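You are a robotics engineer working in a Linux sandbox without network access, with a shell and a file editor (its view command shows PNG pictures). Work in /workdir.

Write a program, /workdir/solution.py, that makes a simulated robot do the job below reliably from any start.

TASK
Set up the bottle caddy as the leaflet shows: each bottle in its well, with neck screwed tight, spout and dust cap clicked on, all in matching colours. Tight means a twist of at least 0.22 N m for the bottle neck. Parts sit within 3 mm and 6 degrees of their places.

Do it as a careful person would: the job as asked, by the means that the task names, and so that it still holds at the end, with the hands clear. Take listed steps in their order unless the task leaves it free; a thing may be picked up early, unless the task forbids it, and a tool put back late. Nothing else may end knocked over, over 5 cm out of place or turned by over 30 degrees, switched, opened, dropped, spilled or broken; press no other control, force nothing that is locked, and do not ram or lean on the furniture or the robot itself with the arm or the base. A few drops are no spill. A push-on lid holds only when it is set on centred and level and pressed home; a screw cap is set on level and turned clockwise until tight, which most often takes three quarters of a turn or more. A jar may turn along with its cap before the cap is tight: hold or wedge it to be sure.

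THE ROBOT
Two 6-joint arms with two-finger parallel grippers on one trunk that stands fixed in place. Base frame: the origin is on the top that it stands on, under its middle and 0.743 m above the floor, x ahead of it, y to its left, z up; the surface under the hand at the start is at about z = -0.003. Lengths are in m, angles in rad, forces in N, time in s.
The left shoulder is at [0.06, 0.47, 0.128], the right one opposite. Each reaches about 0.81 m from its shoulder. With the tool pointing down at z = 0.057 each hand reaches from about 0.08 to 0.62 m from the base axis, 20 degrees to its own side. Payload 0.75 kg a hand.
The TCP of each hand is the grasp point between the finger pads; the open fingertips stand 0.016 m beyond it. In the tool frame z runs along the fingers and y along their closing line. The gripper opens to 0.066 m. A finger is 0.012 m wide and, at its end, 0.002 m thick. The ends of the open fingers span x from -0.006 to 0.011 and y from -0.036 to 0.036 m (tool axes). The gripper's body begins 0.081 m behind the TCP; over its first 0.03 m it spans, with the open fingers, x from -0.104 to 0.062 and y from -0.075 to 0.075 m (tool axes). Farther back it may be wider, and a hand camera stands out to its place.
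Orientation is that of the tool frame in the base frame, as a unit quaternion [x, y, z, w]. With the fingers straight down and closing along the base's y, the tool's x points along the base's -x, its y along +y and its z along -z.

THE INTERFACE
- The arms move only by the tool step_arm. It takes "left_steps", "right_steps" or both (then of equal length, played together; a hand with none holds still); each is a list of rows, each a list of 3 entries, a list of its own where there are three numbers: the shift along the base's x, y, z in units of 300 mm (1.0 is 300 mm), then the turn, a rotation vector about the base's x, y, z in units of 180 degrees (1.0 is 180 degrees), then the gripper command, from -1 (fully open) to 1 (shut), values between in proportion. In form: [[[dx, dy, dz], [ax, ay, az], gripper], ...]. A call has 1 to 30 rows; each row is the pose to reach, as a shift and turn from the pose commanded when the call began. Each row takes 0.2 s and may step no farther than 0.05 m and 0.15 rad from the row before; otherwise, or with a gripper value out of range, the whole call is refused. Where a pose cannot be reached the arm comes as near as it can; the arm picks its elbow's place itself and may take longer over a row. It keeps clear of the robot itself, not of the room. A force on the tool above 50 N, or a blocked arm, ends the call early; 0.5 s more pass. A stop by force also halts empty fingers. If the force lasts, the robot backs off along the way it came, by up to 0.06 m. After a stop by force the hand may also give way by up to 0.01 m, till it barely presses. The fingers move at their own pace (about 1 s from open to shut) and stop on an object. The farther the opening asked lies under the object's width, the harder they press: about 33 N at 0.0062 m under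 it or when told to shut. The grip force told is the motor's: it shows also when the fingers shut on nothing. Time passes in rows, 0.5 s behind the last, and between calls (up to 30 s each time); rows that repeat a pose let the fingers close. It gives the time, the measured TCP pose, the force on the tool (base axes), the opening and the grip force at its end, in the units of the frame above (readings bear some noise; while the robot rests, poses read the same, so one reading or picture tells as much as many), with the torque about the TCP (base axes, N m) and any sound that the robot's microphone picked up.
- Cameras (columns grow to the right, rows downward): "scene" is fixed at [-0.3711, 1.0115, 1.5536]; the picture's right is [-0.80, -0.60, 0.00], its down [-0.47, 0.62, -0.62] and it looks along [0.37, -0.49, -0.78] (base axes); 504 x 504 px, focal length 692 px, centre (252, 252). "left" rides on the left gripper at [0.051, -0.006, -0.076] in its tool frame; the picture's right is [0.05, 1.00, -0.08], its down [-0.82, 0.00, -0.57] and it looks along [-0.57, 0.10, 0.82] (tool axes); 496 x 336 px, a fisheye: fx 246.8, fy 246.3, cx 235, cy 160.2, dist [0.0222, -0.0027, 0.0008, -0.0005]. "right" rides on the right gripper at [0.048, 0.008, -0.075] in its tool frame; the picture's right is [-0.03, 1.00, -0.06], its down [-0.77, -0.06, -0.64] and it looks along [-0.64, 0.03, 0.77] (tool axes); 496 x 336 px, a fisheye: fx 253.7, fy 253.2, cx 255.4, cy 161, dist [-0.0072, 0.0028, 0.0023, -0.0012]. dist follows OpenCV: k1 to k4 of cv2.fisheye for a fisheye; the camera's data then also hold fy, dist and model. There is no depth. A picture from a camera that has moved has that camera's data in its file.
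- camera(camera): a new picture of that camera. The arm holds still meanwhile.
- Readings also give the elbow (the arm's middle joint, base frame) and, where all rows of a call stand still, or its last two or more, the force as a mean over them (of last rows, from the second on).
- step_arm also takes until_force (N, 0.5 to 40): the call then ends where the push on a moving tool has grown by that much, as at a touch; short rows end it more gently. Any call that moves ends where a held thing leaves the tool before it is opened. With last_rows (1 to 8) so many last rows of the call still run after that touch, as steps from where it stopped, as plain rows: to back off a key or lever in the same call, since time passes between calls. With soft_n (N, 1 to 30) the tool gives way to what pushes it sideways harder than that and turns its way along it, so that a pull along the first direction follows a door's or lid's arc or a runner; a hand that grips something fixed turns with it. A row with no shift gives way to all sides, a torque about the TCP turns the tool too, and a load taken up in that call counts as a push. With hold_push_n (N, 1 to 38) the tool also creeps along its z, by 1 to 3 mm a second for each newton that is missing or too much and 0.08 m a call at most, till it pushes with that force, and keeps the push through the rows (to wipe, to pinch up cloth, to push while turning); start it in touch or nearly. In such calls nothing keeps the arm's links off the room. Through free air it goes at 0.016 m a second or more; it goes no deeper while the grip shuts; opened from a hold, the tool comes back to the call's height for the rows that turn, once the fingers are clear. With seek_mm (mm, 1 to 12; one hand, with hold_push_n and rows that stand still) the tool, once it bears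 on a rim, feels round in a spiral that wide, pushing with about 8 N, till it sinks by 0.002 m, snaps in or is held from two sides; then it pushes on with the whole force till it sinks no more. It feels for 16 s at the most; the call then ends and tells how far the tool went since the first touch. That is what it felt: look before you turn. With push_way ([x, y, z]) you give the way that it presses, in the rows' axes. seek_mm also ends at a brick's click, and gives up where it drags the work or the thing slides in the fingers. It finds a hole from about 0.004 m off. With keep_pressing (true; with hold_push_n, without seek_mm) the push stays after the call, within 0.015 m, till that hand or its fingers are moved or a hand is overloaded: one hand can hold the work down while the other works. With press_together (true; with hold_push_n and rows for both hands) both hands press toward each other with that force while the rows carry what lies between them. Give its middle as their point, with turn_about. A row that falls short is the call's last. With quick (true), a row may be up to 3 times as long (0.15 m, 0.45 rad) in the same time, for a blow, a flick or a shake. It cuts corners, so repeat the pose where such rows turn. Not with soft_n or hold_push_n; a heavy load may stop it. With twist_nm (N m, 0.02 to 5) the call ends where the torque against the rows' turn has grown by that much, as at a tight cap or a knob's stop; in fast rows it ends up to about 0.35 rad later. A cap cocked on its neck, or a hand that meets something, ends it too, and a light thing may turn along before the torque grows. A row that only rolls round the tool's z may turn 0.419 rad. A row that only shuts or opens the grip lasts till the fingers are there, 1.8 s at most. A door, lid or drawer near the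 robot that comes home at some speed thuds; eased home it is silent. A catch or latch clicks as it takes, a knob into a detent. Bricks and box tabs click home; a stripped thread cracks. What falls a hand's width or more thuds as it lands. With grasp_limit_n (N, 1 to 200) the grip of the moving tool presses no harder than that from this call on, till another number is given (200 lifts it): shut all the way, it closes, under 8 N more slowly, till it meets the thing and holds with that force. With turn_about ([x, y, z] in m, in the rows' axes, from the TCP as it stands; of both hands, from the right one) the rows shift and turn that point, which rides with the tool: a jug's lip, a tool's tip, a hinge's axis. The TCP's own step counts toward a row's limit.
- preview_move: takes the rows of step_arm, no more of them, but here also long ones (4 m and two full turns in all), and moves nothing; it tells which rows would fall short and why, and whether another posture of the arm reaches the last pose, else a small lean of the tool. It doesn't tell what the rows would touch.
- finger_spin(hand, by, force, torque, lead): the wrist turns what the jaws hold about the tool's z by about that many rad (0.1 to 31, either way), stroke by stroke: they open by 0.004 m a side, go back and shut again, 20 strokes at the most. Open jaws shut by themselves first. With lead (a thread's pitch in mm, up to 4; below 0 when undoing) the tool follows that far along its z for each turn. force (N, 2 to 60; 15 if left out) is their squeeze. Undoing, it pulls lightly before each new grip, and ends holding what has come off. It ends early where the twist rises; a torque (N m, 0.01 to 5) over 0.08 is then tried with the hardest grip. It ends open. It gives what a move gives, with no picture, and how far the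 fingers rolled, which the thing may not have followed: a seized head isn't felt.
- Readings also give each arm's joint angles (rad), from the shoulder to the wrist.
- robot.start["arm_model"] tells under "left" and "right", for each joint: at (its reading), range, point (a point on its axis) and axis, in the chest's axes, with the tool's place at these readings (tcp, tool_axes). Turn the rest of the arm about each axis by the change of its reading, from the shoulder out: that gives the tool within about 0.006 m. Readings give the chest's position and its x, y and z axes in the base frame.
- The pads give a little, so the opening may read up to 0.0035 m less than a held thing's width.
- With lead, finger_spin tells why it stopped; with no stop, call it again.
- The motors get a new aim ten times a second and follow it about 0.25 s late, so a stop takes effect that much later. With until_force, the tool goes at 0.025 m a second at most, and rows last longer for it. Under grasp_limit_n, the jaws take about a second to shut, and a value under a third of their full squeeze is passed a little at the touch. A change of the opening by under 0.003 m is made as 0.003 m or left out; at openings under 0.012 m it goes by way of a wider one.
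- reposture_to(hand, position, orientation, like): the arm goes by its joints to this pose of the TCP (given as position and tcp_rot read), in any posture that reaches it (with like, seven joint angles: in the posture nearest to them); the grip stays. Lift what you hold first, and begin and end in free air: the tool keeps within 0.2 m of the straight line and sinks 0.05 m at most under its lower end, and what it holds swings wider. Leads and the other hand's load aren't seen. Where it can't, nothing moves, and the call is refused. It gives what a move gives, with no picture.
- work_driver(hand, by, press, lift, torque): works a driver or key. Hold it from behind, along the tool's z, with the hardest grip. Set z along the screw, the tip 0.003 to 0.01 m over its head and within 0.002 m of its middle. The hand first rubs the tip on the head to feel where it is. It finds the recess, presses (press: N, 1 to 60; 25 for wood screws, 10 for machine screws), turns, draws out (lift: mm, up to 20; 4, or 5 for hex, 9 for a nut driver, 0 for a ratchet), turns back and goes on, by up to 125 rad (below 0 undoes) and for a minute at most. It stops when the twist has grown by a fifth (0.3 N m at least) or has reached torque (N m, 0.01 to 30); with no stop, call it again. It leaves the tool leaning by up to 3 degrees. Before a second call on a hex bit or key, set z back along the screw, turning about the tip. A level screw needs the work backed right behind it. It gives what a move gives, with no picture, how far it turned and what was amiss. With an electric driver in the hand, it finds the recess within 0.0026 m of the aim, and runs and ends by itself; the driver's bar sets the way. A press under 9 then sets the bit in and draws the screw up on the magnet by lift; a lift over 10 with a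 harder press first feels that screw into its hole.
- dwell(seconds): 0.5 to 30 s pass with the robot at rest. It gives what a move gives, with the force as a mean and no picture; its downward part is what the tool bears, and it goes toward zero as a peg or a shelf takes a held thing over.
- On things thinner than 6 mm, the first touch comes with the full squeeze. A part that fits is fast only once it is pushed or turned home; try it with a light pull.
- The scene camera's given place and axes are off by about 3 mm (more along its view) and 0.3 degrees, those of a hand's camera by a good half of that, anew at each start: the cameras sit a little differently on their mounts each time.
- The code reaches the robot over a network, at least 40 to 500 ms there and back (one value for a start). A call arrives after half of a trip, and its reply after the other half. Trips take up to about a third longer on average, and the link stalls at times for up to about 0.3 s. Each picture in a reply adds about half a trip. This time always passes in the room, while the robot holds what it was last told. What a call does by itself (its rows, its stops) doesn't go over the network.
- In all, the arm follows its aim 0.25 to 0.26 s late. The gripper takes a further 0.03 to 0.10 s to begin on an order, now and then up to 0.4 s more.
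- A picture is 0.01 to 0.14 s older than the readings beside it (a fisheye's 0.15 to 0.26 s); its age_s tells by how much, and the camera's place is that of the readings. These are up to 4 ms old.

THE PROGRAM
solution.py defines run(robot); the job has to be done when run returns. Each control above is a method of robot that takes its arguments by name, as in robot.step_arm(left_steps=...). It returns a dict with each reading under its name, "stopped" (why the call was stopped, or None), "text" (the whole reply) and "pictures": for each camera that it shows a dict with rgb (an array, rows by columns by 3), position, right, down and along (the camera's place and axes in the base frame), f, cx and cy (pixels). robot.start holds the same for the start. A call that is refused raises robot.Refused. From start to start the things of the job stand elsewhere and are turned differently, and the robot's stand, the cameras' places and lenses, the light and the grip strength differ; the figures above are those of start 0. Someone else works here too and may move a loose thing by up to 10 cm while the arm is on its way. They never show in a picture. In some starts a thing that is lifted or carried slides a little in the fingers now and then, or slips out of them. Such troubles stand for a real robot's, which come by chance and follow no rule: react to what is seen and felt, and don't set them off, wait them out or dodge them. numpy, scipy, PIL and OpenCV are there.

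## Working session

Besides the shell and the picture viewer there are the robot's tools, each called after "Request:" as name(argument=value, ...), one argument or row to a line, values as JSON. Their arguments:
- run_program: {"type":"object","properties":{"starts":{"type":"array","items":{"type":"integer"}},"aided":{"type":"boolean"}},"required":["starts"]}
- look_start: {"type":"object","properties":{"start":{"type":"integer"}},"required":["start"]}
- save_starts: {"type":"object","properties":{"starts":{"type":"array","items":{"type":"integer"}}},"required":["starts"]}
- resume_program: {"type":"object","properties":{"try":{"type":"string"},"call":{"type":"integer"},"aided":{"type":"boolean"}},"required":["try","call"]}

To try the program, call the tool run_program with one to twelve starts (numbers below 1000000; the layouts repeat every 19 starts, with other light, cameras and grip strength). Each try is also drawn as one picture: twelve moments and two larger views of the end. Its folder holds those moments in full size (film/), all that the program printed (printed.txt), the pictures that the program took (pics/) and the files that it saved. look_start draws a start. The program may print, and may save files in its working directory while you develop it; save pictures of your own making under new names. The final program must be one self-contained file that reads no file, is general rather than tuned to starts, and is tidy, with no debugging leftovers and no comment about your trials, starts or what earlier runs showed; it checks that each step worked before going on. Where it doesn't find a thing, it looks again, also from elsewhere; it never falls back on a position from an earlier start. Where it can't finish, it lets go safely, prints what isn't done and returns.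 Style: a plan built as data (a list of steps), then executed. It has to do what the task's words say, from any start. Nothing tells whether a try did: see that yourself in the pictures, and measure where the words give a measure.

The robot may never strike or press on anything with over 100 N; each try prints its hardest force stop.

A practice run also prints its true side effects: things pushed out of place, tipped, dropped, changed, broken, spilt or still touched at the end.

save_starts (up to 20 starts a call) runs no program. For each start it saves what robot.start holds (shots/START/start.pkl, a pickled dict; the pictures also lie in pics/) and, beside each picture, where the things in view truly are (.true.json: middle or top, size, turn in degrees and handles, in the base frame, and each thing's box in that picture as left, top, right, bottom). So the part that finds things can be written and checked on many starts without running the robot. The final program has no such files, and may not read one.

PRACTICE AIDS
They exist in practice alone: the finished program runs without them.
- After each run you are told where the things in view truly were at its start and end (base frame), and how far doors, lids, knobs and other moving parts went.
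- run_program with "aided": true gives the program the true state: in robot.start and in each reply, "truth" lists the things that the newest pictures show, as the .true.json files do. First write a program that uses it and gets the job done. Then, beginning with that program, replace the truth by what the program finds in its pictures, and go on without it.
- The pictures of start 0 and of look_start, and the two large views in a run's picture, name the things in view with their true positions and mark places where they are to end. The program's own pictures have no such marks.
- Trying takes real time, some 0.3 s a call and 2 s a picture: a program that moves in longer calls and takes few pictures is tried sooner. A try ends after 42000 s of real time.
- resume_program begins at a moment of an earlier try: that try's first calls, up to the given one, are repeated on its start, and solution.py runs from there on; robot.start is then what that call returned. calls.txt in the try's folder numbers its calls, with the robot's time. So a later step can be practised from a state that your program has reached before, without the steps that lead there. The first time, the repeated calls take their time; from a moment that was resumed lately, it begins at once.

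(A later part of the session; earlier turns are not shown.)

Request:
run_program(
  starts=[117,118,119,120,121,122,123,124,125,126],
  aided=false,
)

```text
start 117: the program ran to its end; ended at 2990 s after 1839 calls; force stops 0; side effects: none; picture: runs/038_start117/film.png
truly, at the start (base frame, m): lime bottle middle [0.419, -0.154, 0.046], turned -87.0 degrees; orange bottle middle [0.369, 0.056, 0.046], turned 171.0 degrees; hibiscus bottle middle [0.558, 0.251, 0.046], turned 107.0 degrees; agave bottle middle [0.405, 0.168, 0.046], turned 0.0 degrees; copper jigger middle [0.33, 0.275, 0.036], turned -166.0 degrees; bottle neck middle [0.461, -0.314, 0.015], turned 109.0 degrees; pour spout middle [0.222, -0.521, 0.004], turned -54.0 degrees; dust cap middle [0.084, 0.153, 0.013], turned 72.0 degrees; bottle neck middle [0.247, -0.432, 0.015], turned -91.0 degrees; pour spout middle [0.257, -0.345, 0.004], turned -69.0 degrees; dust cap middle [0.254, 0.329, -0.001], turned 107.0 degrees; bottle neck middle [0.175, -0.307, 0.015], turned 60.0 degrees; pour spout middle [0.334, -0.474, 0.018], turned 148.0 degrees; dust cap middle [0.209, 0.355, -0.001], turned 170.0 degrees; bottle neck middle [0.022, -0.26, 0.015], turned 126.0 degrees; pour spout middle [0.404, -0.065, 0.004], turned -131.0 degrees
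truly, at the end (base frame, m): lime bottle middle [0.286, 0.114, 0.065], turned -95.0 degrees; orange bottle middle [0.279, 0.034, 0.065], turned -95.0 degrees; hibiscus bottle middle [0.273, -0.046, 0.065], turned 85.0 degrees; agave bottle middle [0.267, -0.127, 0.065], turned -5.0 degrees; copper jigger middle [0.26, -0.203, 0.054], turned 25.0 degrees; bottle neck middle [0.286, 0.114, 0.132], turned -78.0 degrees; pour spout middle [0.286, 0.114, 0.172], turned -71.0 degrees; dust cap middle [0.286, 0.114, 0.186], turned 18.0 degrees; bottle neck middle [0.279, 0.034, 0.132], turned 39.0 degrees; pour spout middle [0.279, 0.034, 0.172], turned -27.0 degrees; dust cap middle [0.279, 0.034, 0.186], turned -175.0 degrees; bottle neck middle [0.273, -0.046, 0.132], turned 70.0 degrees; pour spout middle [0.273, -0.046, 0.172], turned -101.0 degrees; dust cap middle [0.273, -0.046, 0.186], turned -58.0 degrees; bottle neck middle [0.267, -0.127, 0.132], turned 167.0 degrees; pour spout middle [0.276, -0.122, 0.166], turned -77.0 degrees
insert yellow spout: the yellow spout is not seen on its seat
click yellow spout: the yellow spout did not click
insert yellow spout: the yellow spout is not seen on its seat
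click yellow spout: the yellow spout did not click
insert yellow spout: the fingers did not close rightly on the yellow spout
click yellow spout: the yellow spout did not click
click yellow spout: the yellow spout did not click
click yellow spout: the yellow spout did not click
Not done: click yellow spout, insert yellow cap, click yellow cap

start 118: the program ran to its end; ended at 3050 s after 1956 calls; force stops 0; side effects: none; picture: runs/038_start118/film.png
truly, at the start (base frame, m): lime bottle middle [0.549, 0.468, 0.054], turned 155.0 degrees; orange bottle middle [0.447, 0.275, 0.054], turned 54.0 degrees; hibiscus bottle middle [0.589, 0.264, 0.054], turned -151.0 degrees; agave bottle middle [0.419, -0.002, 0.054], turned -9.0 degrees; copper jigger middle [0.182, -0.057, 0.043], turned 99.0 degrees; bottle neck middle [0.527, -0.433, 0.022], turned -64.0 degrees; pour spout middle [0.228, -0.474, 0.009], turned 11.0 degrees; dust cap middle [0.168, 0.253, 0.005], turned 85.0 degrees; bottle neck middle [0.275, -0.58, 0.022], turned -72.0 degrees; pour spout middle [0.31, -0.477, 0.01], turned -15.0 degrees; dust cap middle [0.302, 0.212, 0.005], turned 75.0 degrees; bottle neck middle [0.558, -0.301, 0.022], turned -5.0 degrees; pour spout middle [0.323, -0.296, 0.01], turned 157.0 degrees; dust cap middle [0.537, 0.324, 0.005], turned 110.0 degrees; bottle neck middle [0.078, -0.284, 0.022], turned 168.0 degrees; pour spout middle [0.082, -0.218, 0.01], turned 177.0 degrees
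truly, at the end (base frame, m): lime bottle middle [0.302, 0.127, 0.074], turned 179.0 degrees; orange bottle middle [0.299, 0.043, 0.074], turned -2.0 degrees; hibiscus bottle middle [0.298, -0.042, 0.074], turned 89.0 degrees; agave bottle middle [0.296, -0.125, 0.074], turned -1.0 degrees; copper jigger middle [0.29, -0.242, 0.032], turned 161.0 degrees; bottle neck middle [0.302, 0.127, 0.144], turned 130.0 degrees; pour spout middle [0.302, 0.127, 0.185], turned -119.0 degrees; dust cap middle [0.302, 0.127, 0.201], turned 74.0 degrees; bottle neck middle [0.299, 0.043, 0.144], turned -23.0 degrees; pour spout middle [0.299, 0.043, 0.185], turned -171.0 degrees; dust cap middle [0.299, 0.043, 0.201], turned -152.0 degrees; bottle neck middle [0.298, -0.042, 0.144], turned 124.0 degrees; pour spout middle [0.298, -0.042, 0.185], turned -173.0 degrees; dust cap middle [0.298, -0.042, 0.201], turned -178.0 degrees; bottle neck middle [0.296, -0.125, 0.144], turned -48.0 degrees; pour spout middle [0.296, -0.125, 0.185], turned -40.0 degrees
insert copper jigger: the right arm did not get there: stopped in row 5 (right hand): the held thing left the tool; the commanded pose is now the measured one
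insert copper jigger: the copper jigger is not where it should be
insert copper jigger: the copper jigger is nowhere to be seen
insert copper jigger: the right hand has met something
insert copper jigger: there is no room to handle the copper jigger
insert copper jigger: there is no room to handle the copper jigger
insert copper jigger: there is no room to handle the copper jigger
insert copper jigger: the copper jigger is nowhere to be seen
Not done: insert copper jigger

start 119: the program ran to its end; ended at 7615 s after 3448 calls; force stops 0; side effects: none; picture: runs/038_start119/film.png
truly, at the start (base frame, m): lime bottle middle [0.119, 0.331, 0.049], turned -111.0 degrees; orange bottle middle [0.337, 0.284, 0.049], turned 173.0 degrees; hibiscus bottle middle [0.344, -0.366, 0.049], turned -41.0 degrees; agave bottle middle [0.352, 0.453, 0.049], turned 154.0 degrees; copper jigger middle [0.461, 0.402, 0.039], turned 38.0 degrees; bottle neck middle [0.413, -0.16, 0.02], turned -30.0 degrees; pour spout middle [0.349, -0.3, 0.009], turned 100.0 degrees; dust cap middle [0.24, 0.227, 0.005], turned 144.0 degrees; bottle neck middle [0.213, -0.451, 0.02], turned -4.0 degrees; pour spout middle [0.555, -0.258, 0.009], turned -41.0 degrees; dust cap middle [0.329, 0.372, 0.005], turned 77.0 degrees; bottle neck middle [0.561, -0.466, 0.02], turned -75.0 degrees; pour spout middle [0.351, -0.464, 0.009], turned -64.0 degrees; dust cap middle [0.438, 0.215, 0.005], turned 131.0 degrees; bottle neck middle [0.172, -0.083, 0.02], turned 40.0 degrees; pour spout middle [0.25, -0.268, 0.009], turned 2.0 degrees
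truly, at the end (base frame, m): lime bottle middle [0.336, 0.151, 0.066], turned -92.0 degrees; orange bottle middle [0.334, 0.077, 0.066], turned 179.0 degrees; hibiscus bottle middle [0.332, 0.001, 0.066], turned -92.0 degrees; agave bottle middle [0.33, -0.073, 0.066], turned 178.0 degrees; copper jigger middle [0.327, -0.141, 0.056], turned 55.0 degrees; bottle neck middle [0.333, 0.113, 0.117], turned -29.0 degrees; pour spout middle [0.349, -0.3, 0.009], turned 100.0 degrees; dust cap middle [0.24, 0.227, 0.005], turned 144.0 degrees; bottle neck middle [0.334, 0.038, 0.116], turned -35.0 degrees; pour spout middle [0.555, -0.258, 0.009], turned -41.0 degrees; dust cap middle [0.329, 0.372, 0.005], turned 77.0 degrees; bottle neck middle [0.325, -0.037, 0.116], turned 166.0 degrees; pour spout middle [0.351, -0.464, 0.009], turned -64.0 degrees; dust cap middle [0.438, 0.215, 0.005], turned 131.0 degrees; bottle neck middle [-0.002, -0.131, 0.017], turned 138.0 degrees; pour spout middle [0.25, -0.268, 0.009], turned 2.0 degrees
clear yellow cap: the yellow cap is not where it should be
insert green neck: the right arm did not get there: stopped in row 6 (right hand): the held thing left the tool; the commanded pose is now the measured one
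insert orange neck: the orange neck is not seen on its seat
insert red neck: the red neck is not seen on its seat
insert yellow neck: the yellow bottle is not where it should be
insert green neck: the green neck is not seen on its seat
insert orange neck: the orange neck is nowhere to be seen
insert red neck: the red neck is nowhere to be seen
insert yellow neck: the yellow neck has swung in the fingers
insert green neck: the green neck is nowhere to be seen
insert orange neck: the orange neck is nowhere to be seen
insert red neck: the red neck is nowhere to be seen
insert yellow neck: the right hand has met something
insert green neck: the green neck is nowhere to be seen
insert orange neck: the orange neck is nowhere to be seen
insert red neck: the red neck is nowhere to be seen
insert yellow neck: the orange neck has been moved
insert green neck: the green neck is nowhere to be seen
insert orange neck: the orange neck is nowhere to be seen
insert red neck: the red neck is nowhere to be seen
insert yellow neck: the yellow neck has swung in the fingers
insert green neck: the green neck is nowhere to be seen
insert orange neck: the orange neck is nowhere to be seen
insert red neck: the red neck is nowhere to be seen
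insert yellow neck: the right hand has met something
insert green neck: the green neck is nowhere to be seen
insert orange neck: the orange neck is nowhere to be seen
insert red neck: the red neck is nowhere to be seen
insert yellow neck: the yellow neck is not seen on its seat
insert green neck: the green neck is nowhere to be seen
insert orange neck: the orange neck is nowhere to be seen
insert red neck: the red neck is nowhere to be seen
insert yellow neck: the yellow neck is not where it should be
Not done: insert green neck, tighten green neck, insert green spout, click green spout, insert green cap, click green cap, insert orange neck, tighten orange neck, insert orange spout, click orange spout, insert orange cap, click orange cap, insert red neck, tighten red neck, insert red spout, click red spout, insert red cap, click red cap, insert yellow neck, tighten yellow neck, insert yellow spout, click yellow spout, insert yellow cap, click yellow cap

start 120: the program ran to its end; ended at 2348 s after 1534 calls; force stops 0; side effects: none; picture: runs/038_start120/film.png
truly, at the start (base frame, m): lime bottle middle [0.364, 0.411, 0.048], turned -93.0 degrees; orange bottle middle [0.407, -0.06, 0.048], turned -1.0 degrees; hibiscus bottle middle [0.595, 0.303, 0.048], turned -165.0 degrees; agave bottle middle [0.437, 0.124, 0.048], turned 127.0 degrees; copper jigger middle [0.188, 0.26, 0.039], turned -2.0 degrees; bottle neck middle [0.238, 0.075, 0.019], turned -148.0 degrees; pour spout middle [0.472, -0.477, 0.009], turned 34.0 degrees; dust cap middle [0.39, 0.334, 0.005], turned -152.0 degrees; bottle neck middle [0.118, -0.349, 0.019], turned 171.0 degrees; pour spout middle [0.376, -0.457, 0.009], turned -72.0 degrees; dust cap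 middle [0.293, 0.218, 0.018], turned -155.0 degrees; bottle neck middle [0.094, -0.231, 0.019], turned 101.0 degrees; pour spout middle [0.252, -0.301, 0.009], turned -116.0 degrees; dust cap middle [0.463, 0.417, 0.005], turned 33.0 degrees; bottle neck middle [0.16, -0.079, 0.019], turned 16.0 degrees; pour spout middle [0.513, -0.343, 0.009], turned -60.0 degrees
truly, at the end (base frame, m): lime bottle middle [0.335, 0.129, 0.066], turned 83.0 degrees; orange bottle middle [0.325, 0.055, 0.066], turned 83.0 degrees; hibiscus bottle middle [0.316, -0.019, 0.066], turned 83.0 degrees; agave bottle middle [0.308, -0.093, 0.066], turned 173.0 degrees; copper jigger middle [0.299, -0.163, 0.056], turned -20.0 degrees; bottle neck middle [0.335, 0.129, 0.128], turned 89.0 degrees; pour spout middle [0.335, 0.129, 0.164], turned -146.0 degrees; dust cap middle [0.335, 0.129, 0.178], turned -150.0 degrees; bottle neck middle [0.325, 0.055, 0.128], turned 166.0 degrees; pour spout middle [0.325, 0.055, 0.164], turned -178.0 degrees; dust cap middle [0.325, 0.055, 0.178], turned -150.0 degrees; bottle neck middle [0.316, -0.019, 0.128], turned 143.0 degrees; pour spout middle [0.316, -0.019, 0.164], turned -150.0 degrees; dust cap middle [0.316, -0.019, 0.178], turned 177.0 degrees; bottle neck middle [0.308, -0.093, 0.128], turned -108.0 degrees; pour spout middle [0.308, -0.093, 0.164], turned 180.0 degrees
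clear orange cap: the left arm did not get there: stopped in row 7 (left hand): the held thing left the tool; the commanded pose is now the measured one
The caddy is set up.

start 121: the program ran to its end; ended at 2401 s after 1487 calls; force stops 0; side effects: none; picture: runs/038_start121/film.png
truly, at the start (base frame, m): lime bottle middle [0.513, 0.413, 0.055], turned 174.0 degrees; orange bottle middle [0.44, 0.028, 0.055], turned -134.0 degrees; hibiscus bottle middle [0.401, 0.335, 0.055], turned 18.0 degrees; agave bottle middle [0.339, -0.333, 0.055], turned -91.0 degrees; copper jigger middle [0.059, 0.212, 0.044], turned 147.0 degrees; bottle neck middle [0.13, 0.046, 0.023], turned -70.0 degrees; pour spout middle [0.329, -0.426, 0.011], turned 19.0 degrees; dust cap middle [0.37, 0.507, 0.006], turned 179.0 degrees; bottle neck middle [0.183, -0.336, 0.023], turned -167.0 degrees; pour spout middle [0.386, -0.21, 0.011], turned -56.0 degrees; dust cap middle [0.23, 0.221, 0.006], turned 119.0 degrees; bottle neck middle [0.198, -0.102, 0.023], turned 137.0 degrees; pour spout middle [0.263, -0.419, 0.011], turned -142.0 degrees; dust cap middle [0.31, 0.4, 0.006], turned 53.0 degrees; bottle neck middle [0.565, -0.28, 0.023], turned 58.0 degrees; pour spout middle [0.271, -0.318, 0.011], turned -2.0 degrees
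truly, at the end (base frame, m): lime bottle middle [0.318, 0.171, 0.075], turned -93.0 degrees; orange bottle middle [0.313, 0.087, 0.075], turned -3.0 degrees; hibiscus bottle middle [0.308, 0.002, 0.075], turned -3.0 degrees; agave bottle middle [0.303, -0.081, 0.075], turned -93.0 degrees; copper jigger middle [0.3, -0.16, 0.064], turned 143.0 degrees; bottle neck middle [0.318, 0.171, 0.145], turned -80.0 degrees; pour spout middle [0.318, 0.171, 0.186], turned -149.0 degrees; dust cap middle [0.318, 0.171, 0.202], turned -172.0 degrees; bottle neck middle [0.313, 0.087, 0.145], turned -100.0 degrees; pour spout middle [0.313, 0.087, 0.186], turned -168.0 degrees; dust cap middle [0.313, 0.087, 0.202], turned 21.0 degrees; bottle neck middle [0.308, 0.002, 0.145], turned 89.0 degrees; pour spout middle [0.308, 0.002, 0.186], turned -167.0 degrees; dust cap middle [0.308, 0.002, 0.202], turned 155.0 degrees; bottle neck middle [0.303, -0.081, 0.145], turned 4.0 degrees; pour spout middle [0.303, -0.081, 0.186], turned -53.0 degrees
insert yellow spout: the fingers did not get round the yellow spout
insert orange cap: the left arm did not get there: stopped in row 6 (left hand): the held thing left the tool; the commanded pose is now the measured one
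The caddy is set up.

start 122: the program ran to its end; ended at 2484 s after 1491 calls; force stops 0; side effects: none; picture: runs/038_start122/film.png
truly, at the start (base frame, m): lime bottle middle [0.47, 0.2, 0.043], turned 28.0 degrees; orange bottle middle [0.422, 0.431, 0.043], turned 33.0 degrees; hibiscus bottle middle [0.436, -0.133, 0.043], turned 142.0 degrees; agave bottle middle [0.204, 0.336, 0.043], turned -172.0 degrees; copper jigger middle [0.484, 0.333, 0.033], turned -66.0 degrees; bottle neck middle [0.334, -0.52, 0.014], turned 163.0 degrees; pour spout middle [0.189, -0.301, 0.003], turned -165.0 degrees; dust cap middle [0.436, 0.039, -0.001], turned 150.0 degrees; bottle neck middle [0.337, -0.371, 0.014], turned 142.0 degrees; pour spout middle [0.245, -0.491, 0.003], turned -93.0 degrees; dust cap middle [0.2, 0.194, -0.001], turned 105.0 degrees; bottle neck middle [0.148, -0.045, 0.014], turned -89.0 degrees; pour spout middle [0.189, -0.403, 0.003], turned -27.0 degrees; dust cap middle [0.38, 0.231, -0.001], turned -30.0 degrees; bottle neck middle [0.554, -0.354, 0.014], turned -157.0 degrees; pour spout middle [0.54, -0.27, 0.003], turned 96.0 degrees
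truly, at the end (base frame, m): lime bottle middle [0.352, 0.084, 0.06], turned -7.0 degrees; orange bottle middle [0.344, 0.009, 0.06], turned -7.0 degrees; hibiscus bottle middle [0.335, -0.065, 0.06], turned 173.0 degrees; agave bottle middle [0.325, -0.141, 0.06], turned -7.0 degrees; copper jigger middle [0.318, -0.21, 0.05], turned 37.0 degrees; bottle neck middle [0.352, 0.084, 0.123], turned -119.0 degrees; pour spout middle [0.352, 0.084, 0.16], turned -150.0 degrees; dust cap middle [0.352, 0.084, 0.174], turned 29.0 degrees; bottle neck middle [0.344, 0.009, 0.123], turned 54.0 degrees; bottle neck middle [0.335, -0.065, 0.123], turned 139.0 degrees; pour spout middle [0.335, -0.065, 0.16], turned -174.0 degrees; dust cap middle [0.335, -0.065, 0.174], turned -118.0 degrees; bottle neck middle [0.325, -0.141, 0.123], turned 56.0 degrees; pour spout middle [0.325, -0.141, 0.16], turned -44.0 degrees; dust cap middle [0.325, -0.141, 0.174], turned -63.0 degrees; parts holder middle [0.417, -0.359, 0.003], turned -86.0 degrees
The caddy is set up.

start 123: the program ran to its end; ended at 2625 s after 1638 calls; force stops 0; side effects: none; picture: runs/038_start123/film.png
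truly, at the start (base frame, m): lime bottle middle [0.112, -0.014, 0.046], turned 100.0 degrees; orange bottle middle [0.369, 0.26, 0.046], turned 118.0 degrees; hibiscus bottle middle [0.342, 0.464, 0.046], turned -1.0 degrees; agave bottle middle [0.46, 0.43, 0.046], turned 14.0 degrees; copper jigger middle [0.456, -0.035, 0.035], turned 3.0 degrees; bottle neck middle [0.05, -0.322, 0.015], turned 45.0 degrees; pour spout middle [0.483, -0.427, 0.003], turned -96.0 degrees; dust cap middle [0.227, 0.018, -0.001], turned 173.0 degrees; bottle neck middle [0.154, -0.156, 0.015], turned -94.0 degrees; pour spout middle [0.498, -0.256, 0.003], turned -62.0 degrees; dust cap middle [0.595, 0.313, -0.001], turned 52.0 degrees; bottle neck middle [0.165, -0.268, 0.015], turned -97.0 degrees; pour spout middle [0.457, -0.495, 0.003], turned -94.0 degrees; dust cap middle [0.494, 0.159, -0.001], turned -22.0 degrees; bottle neck middle [0.203, -0.536, 0.015], turned -67.0 degrees; pour spout middle [0.495, -0.314, 0.003], turned -14.0 degrees
truly, at the end (base frame, m): lime bottle middle [0.329, 0.116, 0.064], turned -10.0 degrees; orange bottle middle [0.318, 0.037, 0.064], turned -9.0 degrees; hibiscus bottle middle [0.304, -0.042, 0.064], turned -99.0 degrees; agave bottle middle [0.292, -0.121, 0.064], turned 171.0 degrees; copper jigger middle [0.281, -0.196, 0.054], turned 23.0 degrees; bottle neck middle [0.329, 0.116, 0.131], turned 93.0 degrees; pour spout middle [0.329, 0.116, 0.17], turned -148.0 degrees; dust cap middle [0.329, 0.116, 0.185], turned 168.0 degrees; bottle neck middle [0.318, 0.037, 0.131], turned 121.0 degrees; pour spout middle [0.318, 0.037, 0.17], turned -147.0 degrees; dust cap middle [0.318, 0.037, 0.185], turned -180.0 degrees; bottle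 neck middle [0.304, -0.042, 0.131], turned -92.0 degrees; pour spout middle [0.304, -0.042, 0.17], turned -159.0 degrees; dust cap middle [0.304, -0.042, 0.185], turned 135.0 degrees; bottle neck middle [0.292, -0.121, 0.131], turned 34.0 degrees; pour spout middle [0.292, -0.121, 0.17], turned -152.0 degrees
insert red bottle: the red bottle is nowhere to be seen
insert red bottle: the red bottle is nowhere to be seen
The caddy is set up.

start 124: the program ran to its end; ended at 2057 s after 1518 calls; force stops 0; side effects: none; picture: runs/038_start124/film.png
truly, at the start (base frame, m): lime bottle middle [0.144, 0.354, 0.047], turned 106.0 degrees; orange bottle middle [0.438, -0.021, 0.047], turned -101.0 degrees; hibiscus bottle middle [0.464, 0.424, 0.047], turned -50.0 degrees; agave bottle middle [0.332, 0.369, 0.047], turned 91.0 degrees; copper jigger middle [0.125, -0.104, 0.037], turned 171.0 degrees; bottle neck middle [0.286, -0.454, 0.015], turned 8.0 degrees; pour spout middle [0.168, -0.299, 0.003], turned -107.0 degrees; dust cap middle [0.44, 0.327, -0.001], turned 122.0 degrees; bottle neck middle [0.272, -0.285, 0.015], turned -27.0 degrees; pour spout middle [0.382, -0.22, 0.003], turned 117.0 degrees; dust cap middle [0.152, 0.091, -0.001], turned -135.0 degrees; bottle neck middle [0.358, -0.326, 0.015], turned -132.0 degrees; pour spout middle [0.352, -0.464, 0.003], turned 88.0 degrees; dust cap middle [0.491, 0.342, -0.001], turned 138.0 degrees; bottle neck middle [0.582, -0.204, 0.015], turned -67.0 degrees; pour spout middle [0.413, 0.108, 0.003], turned -155.0 degrees
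truly, at the end (base frame, m): lime bottle middle [0.313, 0.182, 0.067], turned -178.0 degrees; orange bottle middle [0.316, 0.099, 0.067], turned -88.0 degrees; hibiscus bottle middle [0.318, 0.016, 0.067], turned -178.0 degrees; agave bottle middle [0.32, -0.067, 0.067], turned -88.0 degrees; copper jigger middle [0.323, -0.145, 0.056], turned 93.0 degrees; bottle neck middle [0.313, 0.182, 0.136], turned -100.0 degrees; pour spout middle [0.313, 0.182, 0.177], turned -140.0 degrees; dust cap middle [0.313, 0.182, 0.192], turned 171.0 degrees; bottle neck middle [0.316, 0.099, 0.136], turned -4.0 degrees; pour spout middle [0.316, 0.099, 0.177], turned -161.0 degrees; dust cap middle [0.316, 0.099, 0.192], turned 173.0 degrees; bottle neck middle [0.318, 0.016, 0.136], turned 40.0 degrees; pour spout middle [0.318, 0.016, 0.177], turned -170.0 degrees; dust cap middle [0.318, 0.016, 0.192], turned 159.0 degrees; bottle neck middle [0.32, -0.067, 0.136], turned 56.0 degrees; pour spout middle [0.32, -0.067, 0.177], turned -179.0 degrees
insert green neck: the green neck is not where it should be
insert orange cap: the left arm did not get there: stopped in row 6 (left hand): the held thing left the tool; the commanded pose is now the measured one
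insert red cap: the left arm did not get there: stopped in row 5 (left hand): the held thing left the tool; the commanded pose is now the measured one
The caddy is set up.

start 125: the program ran to its end; ended at 2037 s after 1509 calls; force stops 0; side effects: none; picture: runs/038_start125/film.png
truly, at the start (base frame, m): lime bottle middle [0.353, 0.315, 0.05], turned -75.0 degrees; orange bottle middle [0.308, 0.409, 0.05], turned 73.0 degrees; hibiscus bottle middle [0.436, 0.143, 0.05], turned 117.0 degrees; agave bottle middle [0.635, 0.354, 0.05], turned 97.0 degrees; copper jigger middle [0.061, -0.32, 0.04], turned 81.0 degrees; bottle neck middle [0.555, -0.28, 0.02], turned -168.0 degrees; pour spout middle [0.501, -0.395, 0.009], turned -86.0 degrees; dust cap middle [0.147, 0.242, 0.005], turned -148.0 degrees; bottle neck middle [0.355, -0.318, 0.02], turned 64.0 degrees; pour spout middle [0.442, -0.153, 0.01], turned -130.0 degrees; dust cap middle [0.451, 0.26, 0.005], turned 103.0 degrees; bottle neck middle [0.026, -0.109, 0.02], turned 128.0 degrees; pour spout middle [0.456, -0.494, 0.009], turned -25.0 degrees; dust cap middle [0.29, 0.325, 0.005], turned 114.0 degrees; bottle neck middle [0.276, -0.332, 0.02], turned 5.0 degrees; pour spout middle [0.437, 0.031, 0.01], turned -66.0 degrees
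truly, at the end (base frame, m): lime bottle middle [0.334, 0.131, 0.067], turned 171.0 degrees; orange bottle middle [0.322, 0.056, 0.067], turned 81.0 degrees; hibiscus bottle middle [0.311, -0.019, 0.067], turned 171.0 degrees; agave bottle middle [0.3, -0.095, 0.067], turned -9.0 degrees; copper jigger middle [0.29, -0.164, 0.057], turned -138.0 degrees; bottle neck middle [0.334, 0.131, 0.13], turned 67.0 degrees; pour spout middle [0.334, 0.131, 0.168], turned -167.0 degrees; dust cap middle [0.334, 0.131, 0.181], turned -134.0 degrees; bottle neck middle [0.322, 0.056, 0.13], turned -93.0 degrees; pour spout middle [0.322, 0.056, 0.168], turned -26.0 degrees; dust cap middle [0.322, 0.056, 0.181], turned -151.0 degrees; bottle neck middle [0.311, -0.019, 0.131], turned -56.0 degrees; pour spout middle [0.311, -0.019, 0.168], turned -165.0 degrees; dust cap middle [0.311, -0.019, 0.181], turned 151.0 degrees; bottle neck middle [0.3, -0.095, 0.13], turned -18.0 degrees; pour spout middle [0.3, -0.095, 0.168], turned 172.0 degrees
insert green neck: the green neck is not where it should be
The caddy is set up.

start 126: the program ran to its end; ended at 2255 s after 1356 calls; force stops 0; side effects: none; picture: runs/038_start126/film.png
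truly, at the start (base frame, m): lime bottle middle [0.416, 0.398, 0.046], turned -158.0 degrees; orange bottle middle [0.199, 0.147, 0.046], turned -100.0 degrees; hibiscus bottle middle [0.251, 0.537, 0.046], turned 52.0 degrees; agave bottle middle [0.533, 0.498, 0.046], turned -155.0 degrees; copper jigger middle [0.144, 0.037, 0.036], turned -107.0 degrees; bottle neck middle [0.267, -0.415, 0.018], turned 76.0 degrees; pour spout middle [0.498, -0.179, 0.007], turned -134.0 degrees; dust cap middle [0.253, 0.46, 0.003], turned 173.0 degrees; bottle neck middle [0.112, -0.121, 0.018], turned 105.0 degrees; pour spout middle [0.152, -0.325, 0.007], turned -86.0 degrees; dust cap middle [0.49, 0.386, 0.003], turned 161.0 degrees; bottle neck middle [0.218, -0.269, 0.018], turned -46.0 degrees; pour spout middle [0.373, -0.519, 0.007], turned -27.0 degrees; dust cap middle [0.176, 0.289, 0.003], turned 134.0 degrees; bottle neck middle [0.024, -0.151, 0.018], turned -130.0 degrees; pour spout middle [0.481, -0.455, 0.007], turned 31.0 degrees
truly, at the end (base frame, m): lime bottle middle [0.302, 0.144, 0.063], turned 86.0 degrees; orange bottle middle [0.297, 0.07, 0.063], turned 176.0 degrees; hibiscus bottle middle [0.291, -0.002, 0.063], turned 86.0 degrees; agave bottle middle [0.286, -0.075, 0.063], turned 86.0 degrees; copper jigger middle [0.281, -0.142, 0.053], turned -127.0 degrees; bottle neck middle [0.302, 0.144, 0.124], turned -178.0 degrees; pour spout middle [0.302, 0.144, 0.159], turned -163.0 degrees; dust cap middle [0.302, 0.144, 0.172], turned -132.0 degrees; bottle neck middle [0.297, 0.07, 0.124], turned -149.0 degrees; pour spout middle [0.297, 0.07, 0.159], turned -162.0 degrees; dust cap middle [0.297, 0.07, 0.172], turned -148.0 degrees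; bottle neck middle [0.291, -0.002, 0.124], turned 45.0 degrees; pour spout middle [0.291, -0.002, 0.159], turned -174.0 degrees; dust cap middle [0.291, -0.002, 0.172], turned -177.0 degrees; bottle neck middle [0.286, -0.075, 0.124], turned -83.0 degrees; pour spout middle [0.286, -0.075, 0.159], turned -86.0 degrees
The caddy is set up.
```

```bash
cd /workdir && ls && wc -l src/*.py && ls runs | tail -30
```

```text
build.py
det.sh
dev_tail.py
dv.py
exp
lib0.py
nt.sh
pics
pre.sh
py
runs
sh.sh
shots
solution.py
src
start0
sub.py
v
    34 src/00_head.py
    77 src/10_geom.py
   201 src/15_shapes.py
   312 src/20_arm.py
    92 src/30_view.py
    94 src/40_calib.py
   105 src/45_sight.py
   137 src/55_parts.py
   291 src/57_room.py
   122 src/60_hands.py
   163 src/65_grips.py
   170 src/70_handling.py
   146 src/80_job.py
    50 src/90_plan.py
  1994 total
035_start101
035_start102
035_start103
035_start104
035_start105
035_start106
035_start38
035_start47
035_start58
036_start107
036_start108
036_start109
036_start110
036_start111
036_start112
036_start113
036_start114
036_start115
036_start116
037_start114
038_start117
038_start118
038_start119
038_start120
038_start121
038_start122
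038_start123
038_start124
038_start125
038_start126
```

```bash
cd /workdir && cat src/80_job.py src/90_plan.py
```

```text
# ---------------------------------------------------------------- the job

TIGHT = 0.38  # N m: the 0.22 that the neck needs, the wrist's own friction and a margin
PITCH = 4.0 * MM
ASIDES = np.vstack([np.zeros(3), 1.5 * COMPASS[::8], 2.4 * COMPASS[4::8], 3 * COMPASS[::8]]) * MM  # where a seat is felt for


class Job(Handling):
    """The actions of the plan. Each raises Setback unless it has found that it worked."""

    def clear(self, part):
        """Moves the part to open ground if the bottles would later be in the way of taking it."""
        now, later = Transfer(self.room, self.arms, part), Transfer(self.room, self.arms, part)
        later.things = later.things + [self.room.base(Thing(part.kind, colour, part.pose, part.size))[0] for colour in COLOURS]
        if clearance(part.centre[None], np.zeros(1), later.things[-4:], 0.2) > 0.11:
            return
        waiting = min(choice.cost for choice in later.takings(later.fitting, now.holds) + later.takings(later.relaying, now.holds))
        choice = min(now.takings(later.relaying, now.holds), key=lambda choice: choice.cost)
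        note("    clear", part, waiting, choice.cost)
        if choice.cost < min(waiting - 2, TOO_AWKWARD):
            self.take(part, choice)
            self.put_down(later.setting_down(choice.arm))

    def insert(self, part):
        """Sets the part into its well, its ring or the part below it."""
        if part in self.room.fitted:
            return
        choice = self.fetch(part)
        arm, spin, above = choice.arm, choice.tool @ choice.arm.hold, shift(Z * (SEATS[part.kind].depth + 30) * MM)
        self.come_over(arm, above @ self.room.seat(part) @ choice.tool)
        self.reach(arm, above @ self.room.seat(part) @ choice.tool)
        if not any(self.enter(choice, self.room.seat(part) @ spin, aside) for aside in ASIDES[:SEATS[part.kind].tries]):
            raise Setback(f"the {part} does not go in")
        self.let_go(arm, choice.opening, part)
        self.check_seat(part, [self.look(arm)], SEATS[part.kind].loose * MM)

    def check_seat(self, part, views, loose):
        """Makes sure that the part sits centred and level on what takes it, no higher than it may."""
        self.room.count_fitted(part, False)
        self.room.follow_caddy(views)
        (base, others), seat = self.room.base(part), self.room.seat(part)
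        guesses, around = [part, part.at(shift(Z * loose) @ seat)], [base, *(thing for thing in others if thing is not part)]
        found, score = best_of(fit(guess, views, around, SET_ON, (9, 5, 2, 1)) for guess in guesses)
        guesses = [base, base.at(shift((found.centre - base.centre) * [1, 1, 0]) @ base.pose)]
        below, match = best_of(fit(guess, views, [found, *around[1:]], IN_CADDY, (6, 3, 1)) for guess in guesses[:1 + (part.kind in BASES)])
        seat = below.pose @ inverse(base.pose) @ seat
        miss = found.centre - part.at(seat).centre
        note("    below", round(match, 2), ((below.centre - base.centre) / MM).round(1), snap(below, views[0], [found]))
        note("    seated", round(score, 2), (miss / MM).round(1), np.arccos(found.axis[2].clip(-1, 1)) / DEG, snap(found, views[0], [base]), truly(self, part))
        if score < max(FOUND, self.room.demand(part, PLAIN)) or match < FOUND / 2:
            raise Setback(f"the {part} is not seen on its seat")
        if length(miss[:2]) > 4.5 * MM or abs(miss[2] - loose / 2) > loose / 2 + 4.5 * MM or found.axis[2] < np.cos(9 * DEG):
            raise Setback(f"the {part} does not sit right")
        astray = (below.centre - base.centre) * [1, 1, 0] * (match > SURE)  # a bottle shows where its well is, but for its play
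        self.room.move_caddy(shift(astray - astray.clip(-1.5 * MM, 1.5 * MM)) @ self.room.caddy.pose)
        part.pose = pose(seat[:3, :3], found.centre - Z * part.height / 2)
        self.room.count_fitted(part, True)

    def tighten(self, part):
        """Turns the neck clockwise, stroke by stroke, till it resists with the torque asked for."""
        choice, arc = Approach(self.room, self.arms, part, FASTENING["neck"]).turning()
        arm, rise = choice.arm, PITCH * part.size / (2 * np.pi)

        def swing(angle, rise, **options):
            tool, angles = arm.tool(arm.meant), np.linspace(0, angle, 2 + int(abs(angle) / 0.1))[1:]
            screw = shift(np.outer(angles * rise, Z)) @ turn(Z, angles)
            arm.glide(arm.joints_for(tool @ inverse(choice.tool) @ screw @ choice.tool), free=False, **options)

        def turned():
            return (0.3 - gap(arm.pose, part.pose @ choice.tool)[1][2]) % (2 * np.pi) - 0.3

        self.close_in(part, choice)
        for _ in range(2 + int(15 / arc)):
            arm.grip(0.0, grasp_limit_n=FASTENING["neck"].squeeze)
            with suppress(Setback):
                swing(-arc, rise, twist_nm=0.2)
            note("      stroke", turned(), arc, arm.twist, arm.width / MM, ((arm.pose @ inverse(choice.tool) - part.pose)[:3, 3] / MM).round(1))
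            while arm.twist < TIGHT and turned() < arc - 0.1 and arm.width > 42 * MM * part.size:
                swing(-0.03 if arm.twist > 0.2 else -0.05, rise)
                note("      inch", turned(), arm.twist, arm.width / MM)
            tight = arm.twist >= TIGHT and arm.width > 42 * MM * part.size
            part.pose = shift(-Z * turned() * rise) @ part.pose
            arm.start_anew()
            if tight:
                self.let_go(arm, FULL_OPENING, part)
                return self.check_seat(part, [self.look(arm)], 0)
            arm.grip(FULL_OPENING)
            swing(turned(), 0)
            part.pose = self.refit(part, [self.look(arm)], self.room.others(part), STANDING)
            arm.settle(part.pose @ choice.tool)
        raise Setback(f"the {part} does not get tight")

    def click(self, part):
        """Presses the part down till it is heard to snap home."""
        choice = Approach(self.room, self.arms, part, FASTENING[part.kind]).pressing()
        self.close_in(part, choice)
        choice.arm.grip(0.0, grasp_limit_n=FASTENING[part.kind].squeeze)
        choice.arm.push_till_snap()
        self.let_go(choice.arm, CARRYING[part.kind].opening * MM, part)
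        note("    clicked", truly(self, part))
        if not self.link.snapped:
            raise Setback(f"the {part} did not click")

    def perform(self, action, part):
        self.link.workpiece = part
        if self.link.snapped:
            return self.free_hands()
        if part in self.room.lost:
            self.survey()
        if part in self.room.lost:
            raise Setback(f"the {part} is nowhere to be seen")
        getattr(self, action)(part)

    def free_hands(self):
        """Sets down what a hand holds, and opens it."""
        for arm in self.arms:
            if arm.load in self.link.clicked:
                arm.load = None
            for _ in range(3):
                if arm.holds_on:
                    with suppress(Setback):
                        self.put_down(Transfer(self.room, self.arms, arm.load).setting_down(arm))
            if not arm.holds_on and arm.opening == 0:
                with suppress(Setback):
                    self.let_go(arm, min(FULL_OPENING, arm.width + 0.014))

    def recover(self, part, thorough):
        """After a setback: frees the hands, and sees where the part is and whether it is on its seat."""
        self.busy.shunned = self.busy.shunned[-3:] + [self.busy.pose]
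        self.room.setbacks[part] += 1
        self.free_hands()
        if self.link.snapped:
            part.pose = self.room.seat(part)
            return self.room.count_fitted(part, True)
        if self.carrier:
            raise Setback(f"the {self.carrier.load} could not be set down")
        self.room.count_fitted(part, False)
        if thorough:
            self.survey()
        views = self.locate(part)
        if part not in self.room.lost and length(gap(part.pose, self.room.seat(part))[0]) < 0.025:
            self.check_seat(part, views, SEATS[part.kind].loose * MM)

    def withdraw(self):
        self.free_hands()
        self.travel(self.busy, stance(self.busy, *HOME))
# ---------------------------------------------------------------- the plan

Step = namedtuple("Step", "stage action kind colour")
LEAFLET = {"bottle": ["insert"], "neck": ["insert", "tighten"], "spout": ["insert", "click"],
           "cap": ["insert", "click"], "jigger": ["insert"]}
PLAN = [Step(0, "clear", kind, colour) for kind, colour in PARTS if kind != "bottle"] + [
    Step(stage, action, kind, colour) for stage, (wanted, actions) in enumerate(LEAFLET.items(), 1)
    for kind, colour in PARTS if kind == wanted for action in actions]
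ATTEMPTS = 8


def execute(job, plan):
    """Works through the plan and returns the steps not done. After a setback a part waits till its stage's end."""
    todo, undone, setbacks = list(plan), [], Counter()
    while todo:
        step = todo[0]
        part = job.room.parts[step.kind, step.colour]
        note("STEP", step.action, part, checkpoint(job) if step.stage else "")
        try:
            job.perform(step.action, part)
            todo.remove(step)
        except MISHAPS as setback:
            print(f"{step.action} {part}: {setback}")
            note("SETBACK", step.action, part, setback, "" if isinstance(setback, Setback) else traceback.format_exc())
            setbacks[step.stage, part] += 1
            count = setbacks[step.stage, part]
            if isinstance(setback, Surprise) and count < ATTEMPTS:
                continue
            with suppress(*MISHAPS):
                job.recover(part, thorough=count % 3 == 2)
            own = [s for s in plan if s._replace(action=step.action) == step]
            todo = [s for s in todo if s not in own]
            if count < (ATTEMPTS if step.stage else 2):
                todo = sorted(todo + own, key=lambda s: s.stage)
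            elif step.stage:
                undone += own[own.index(step):] + [s for s in todo if s.colour == step.colour]
                todo = [s for s in todo if s not in undone]
    return undone


def run(robot):
    job, undone = Job(robot), [step for step in PLAN if step.stage]
    try:
        job.survey()
        undone = execute(job, PLAN)
        job.withdraw()
    except MISHAPS as setback:
        note(traceback.format_exc())
        print(setback)
    print("Not done: " + ", ".join(f"{s.action} {s.colour} {s.kind}" for s in undone) if undone else "The caddy is set up.")
```

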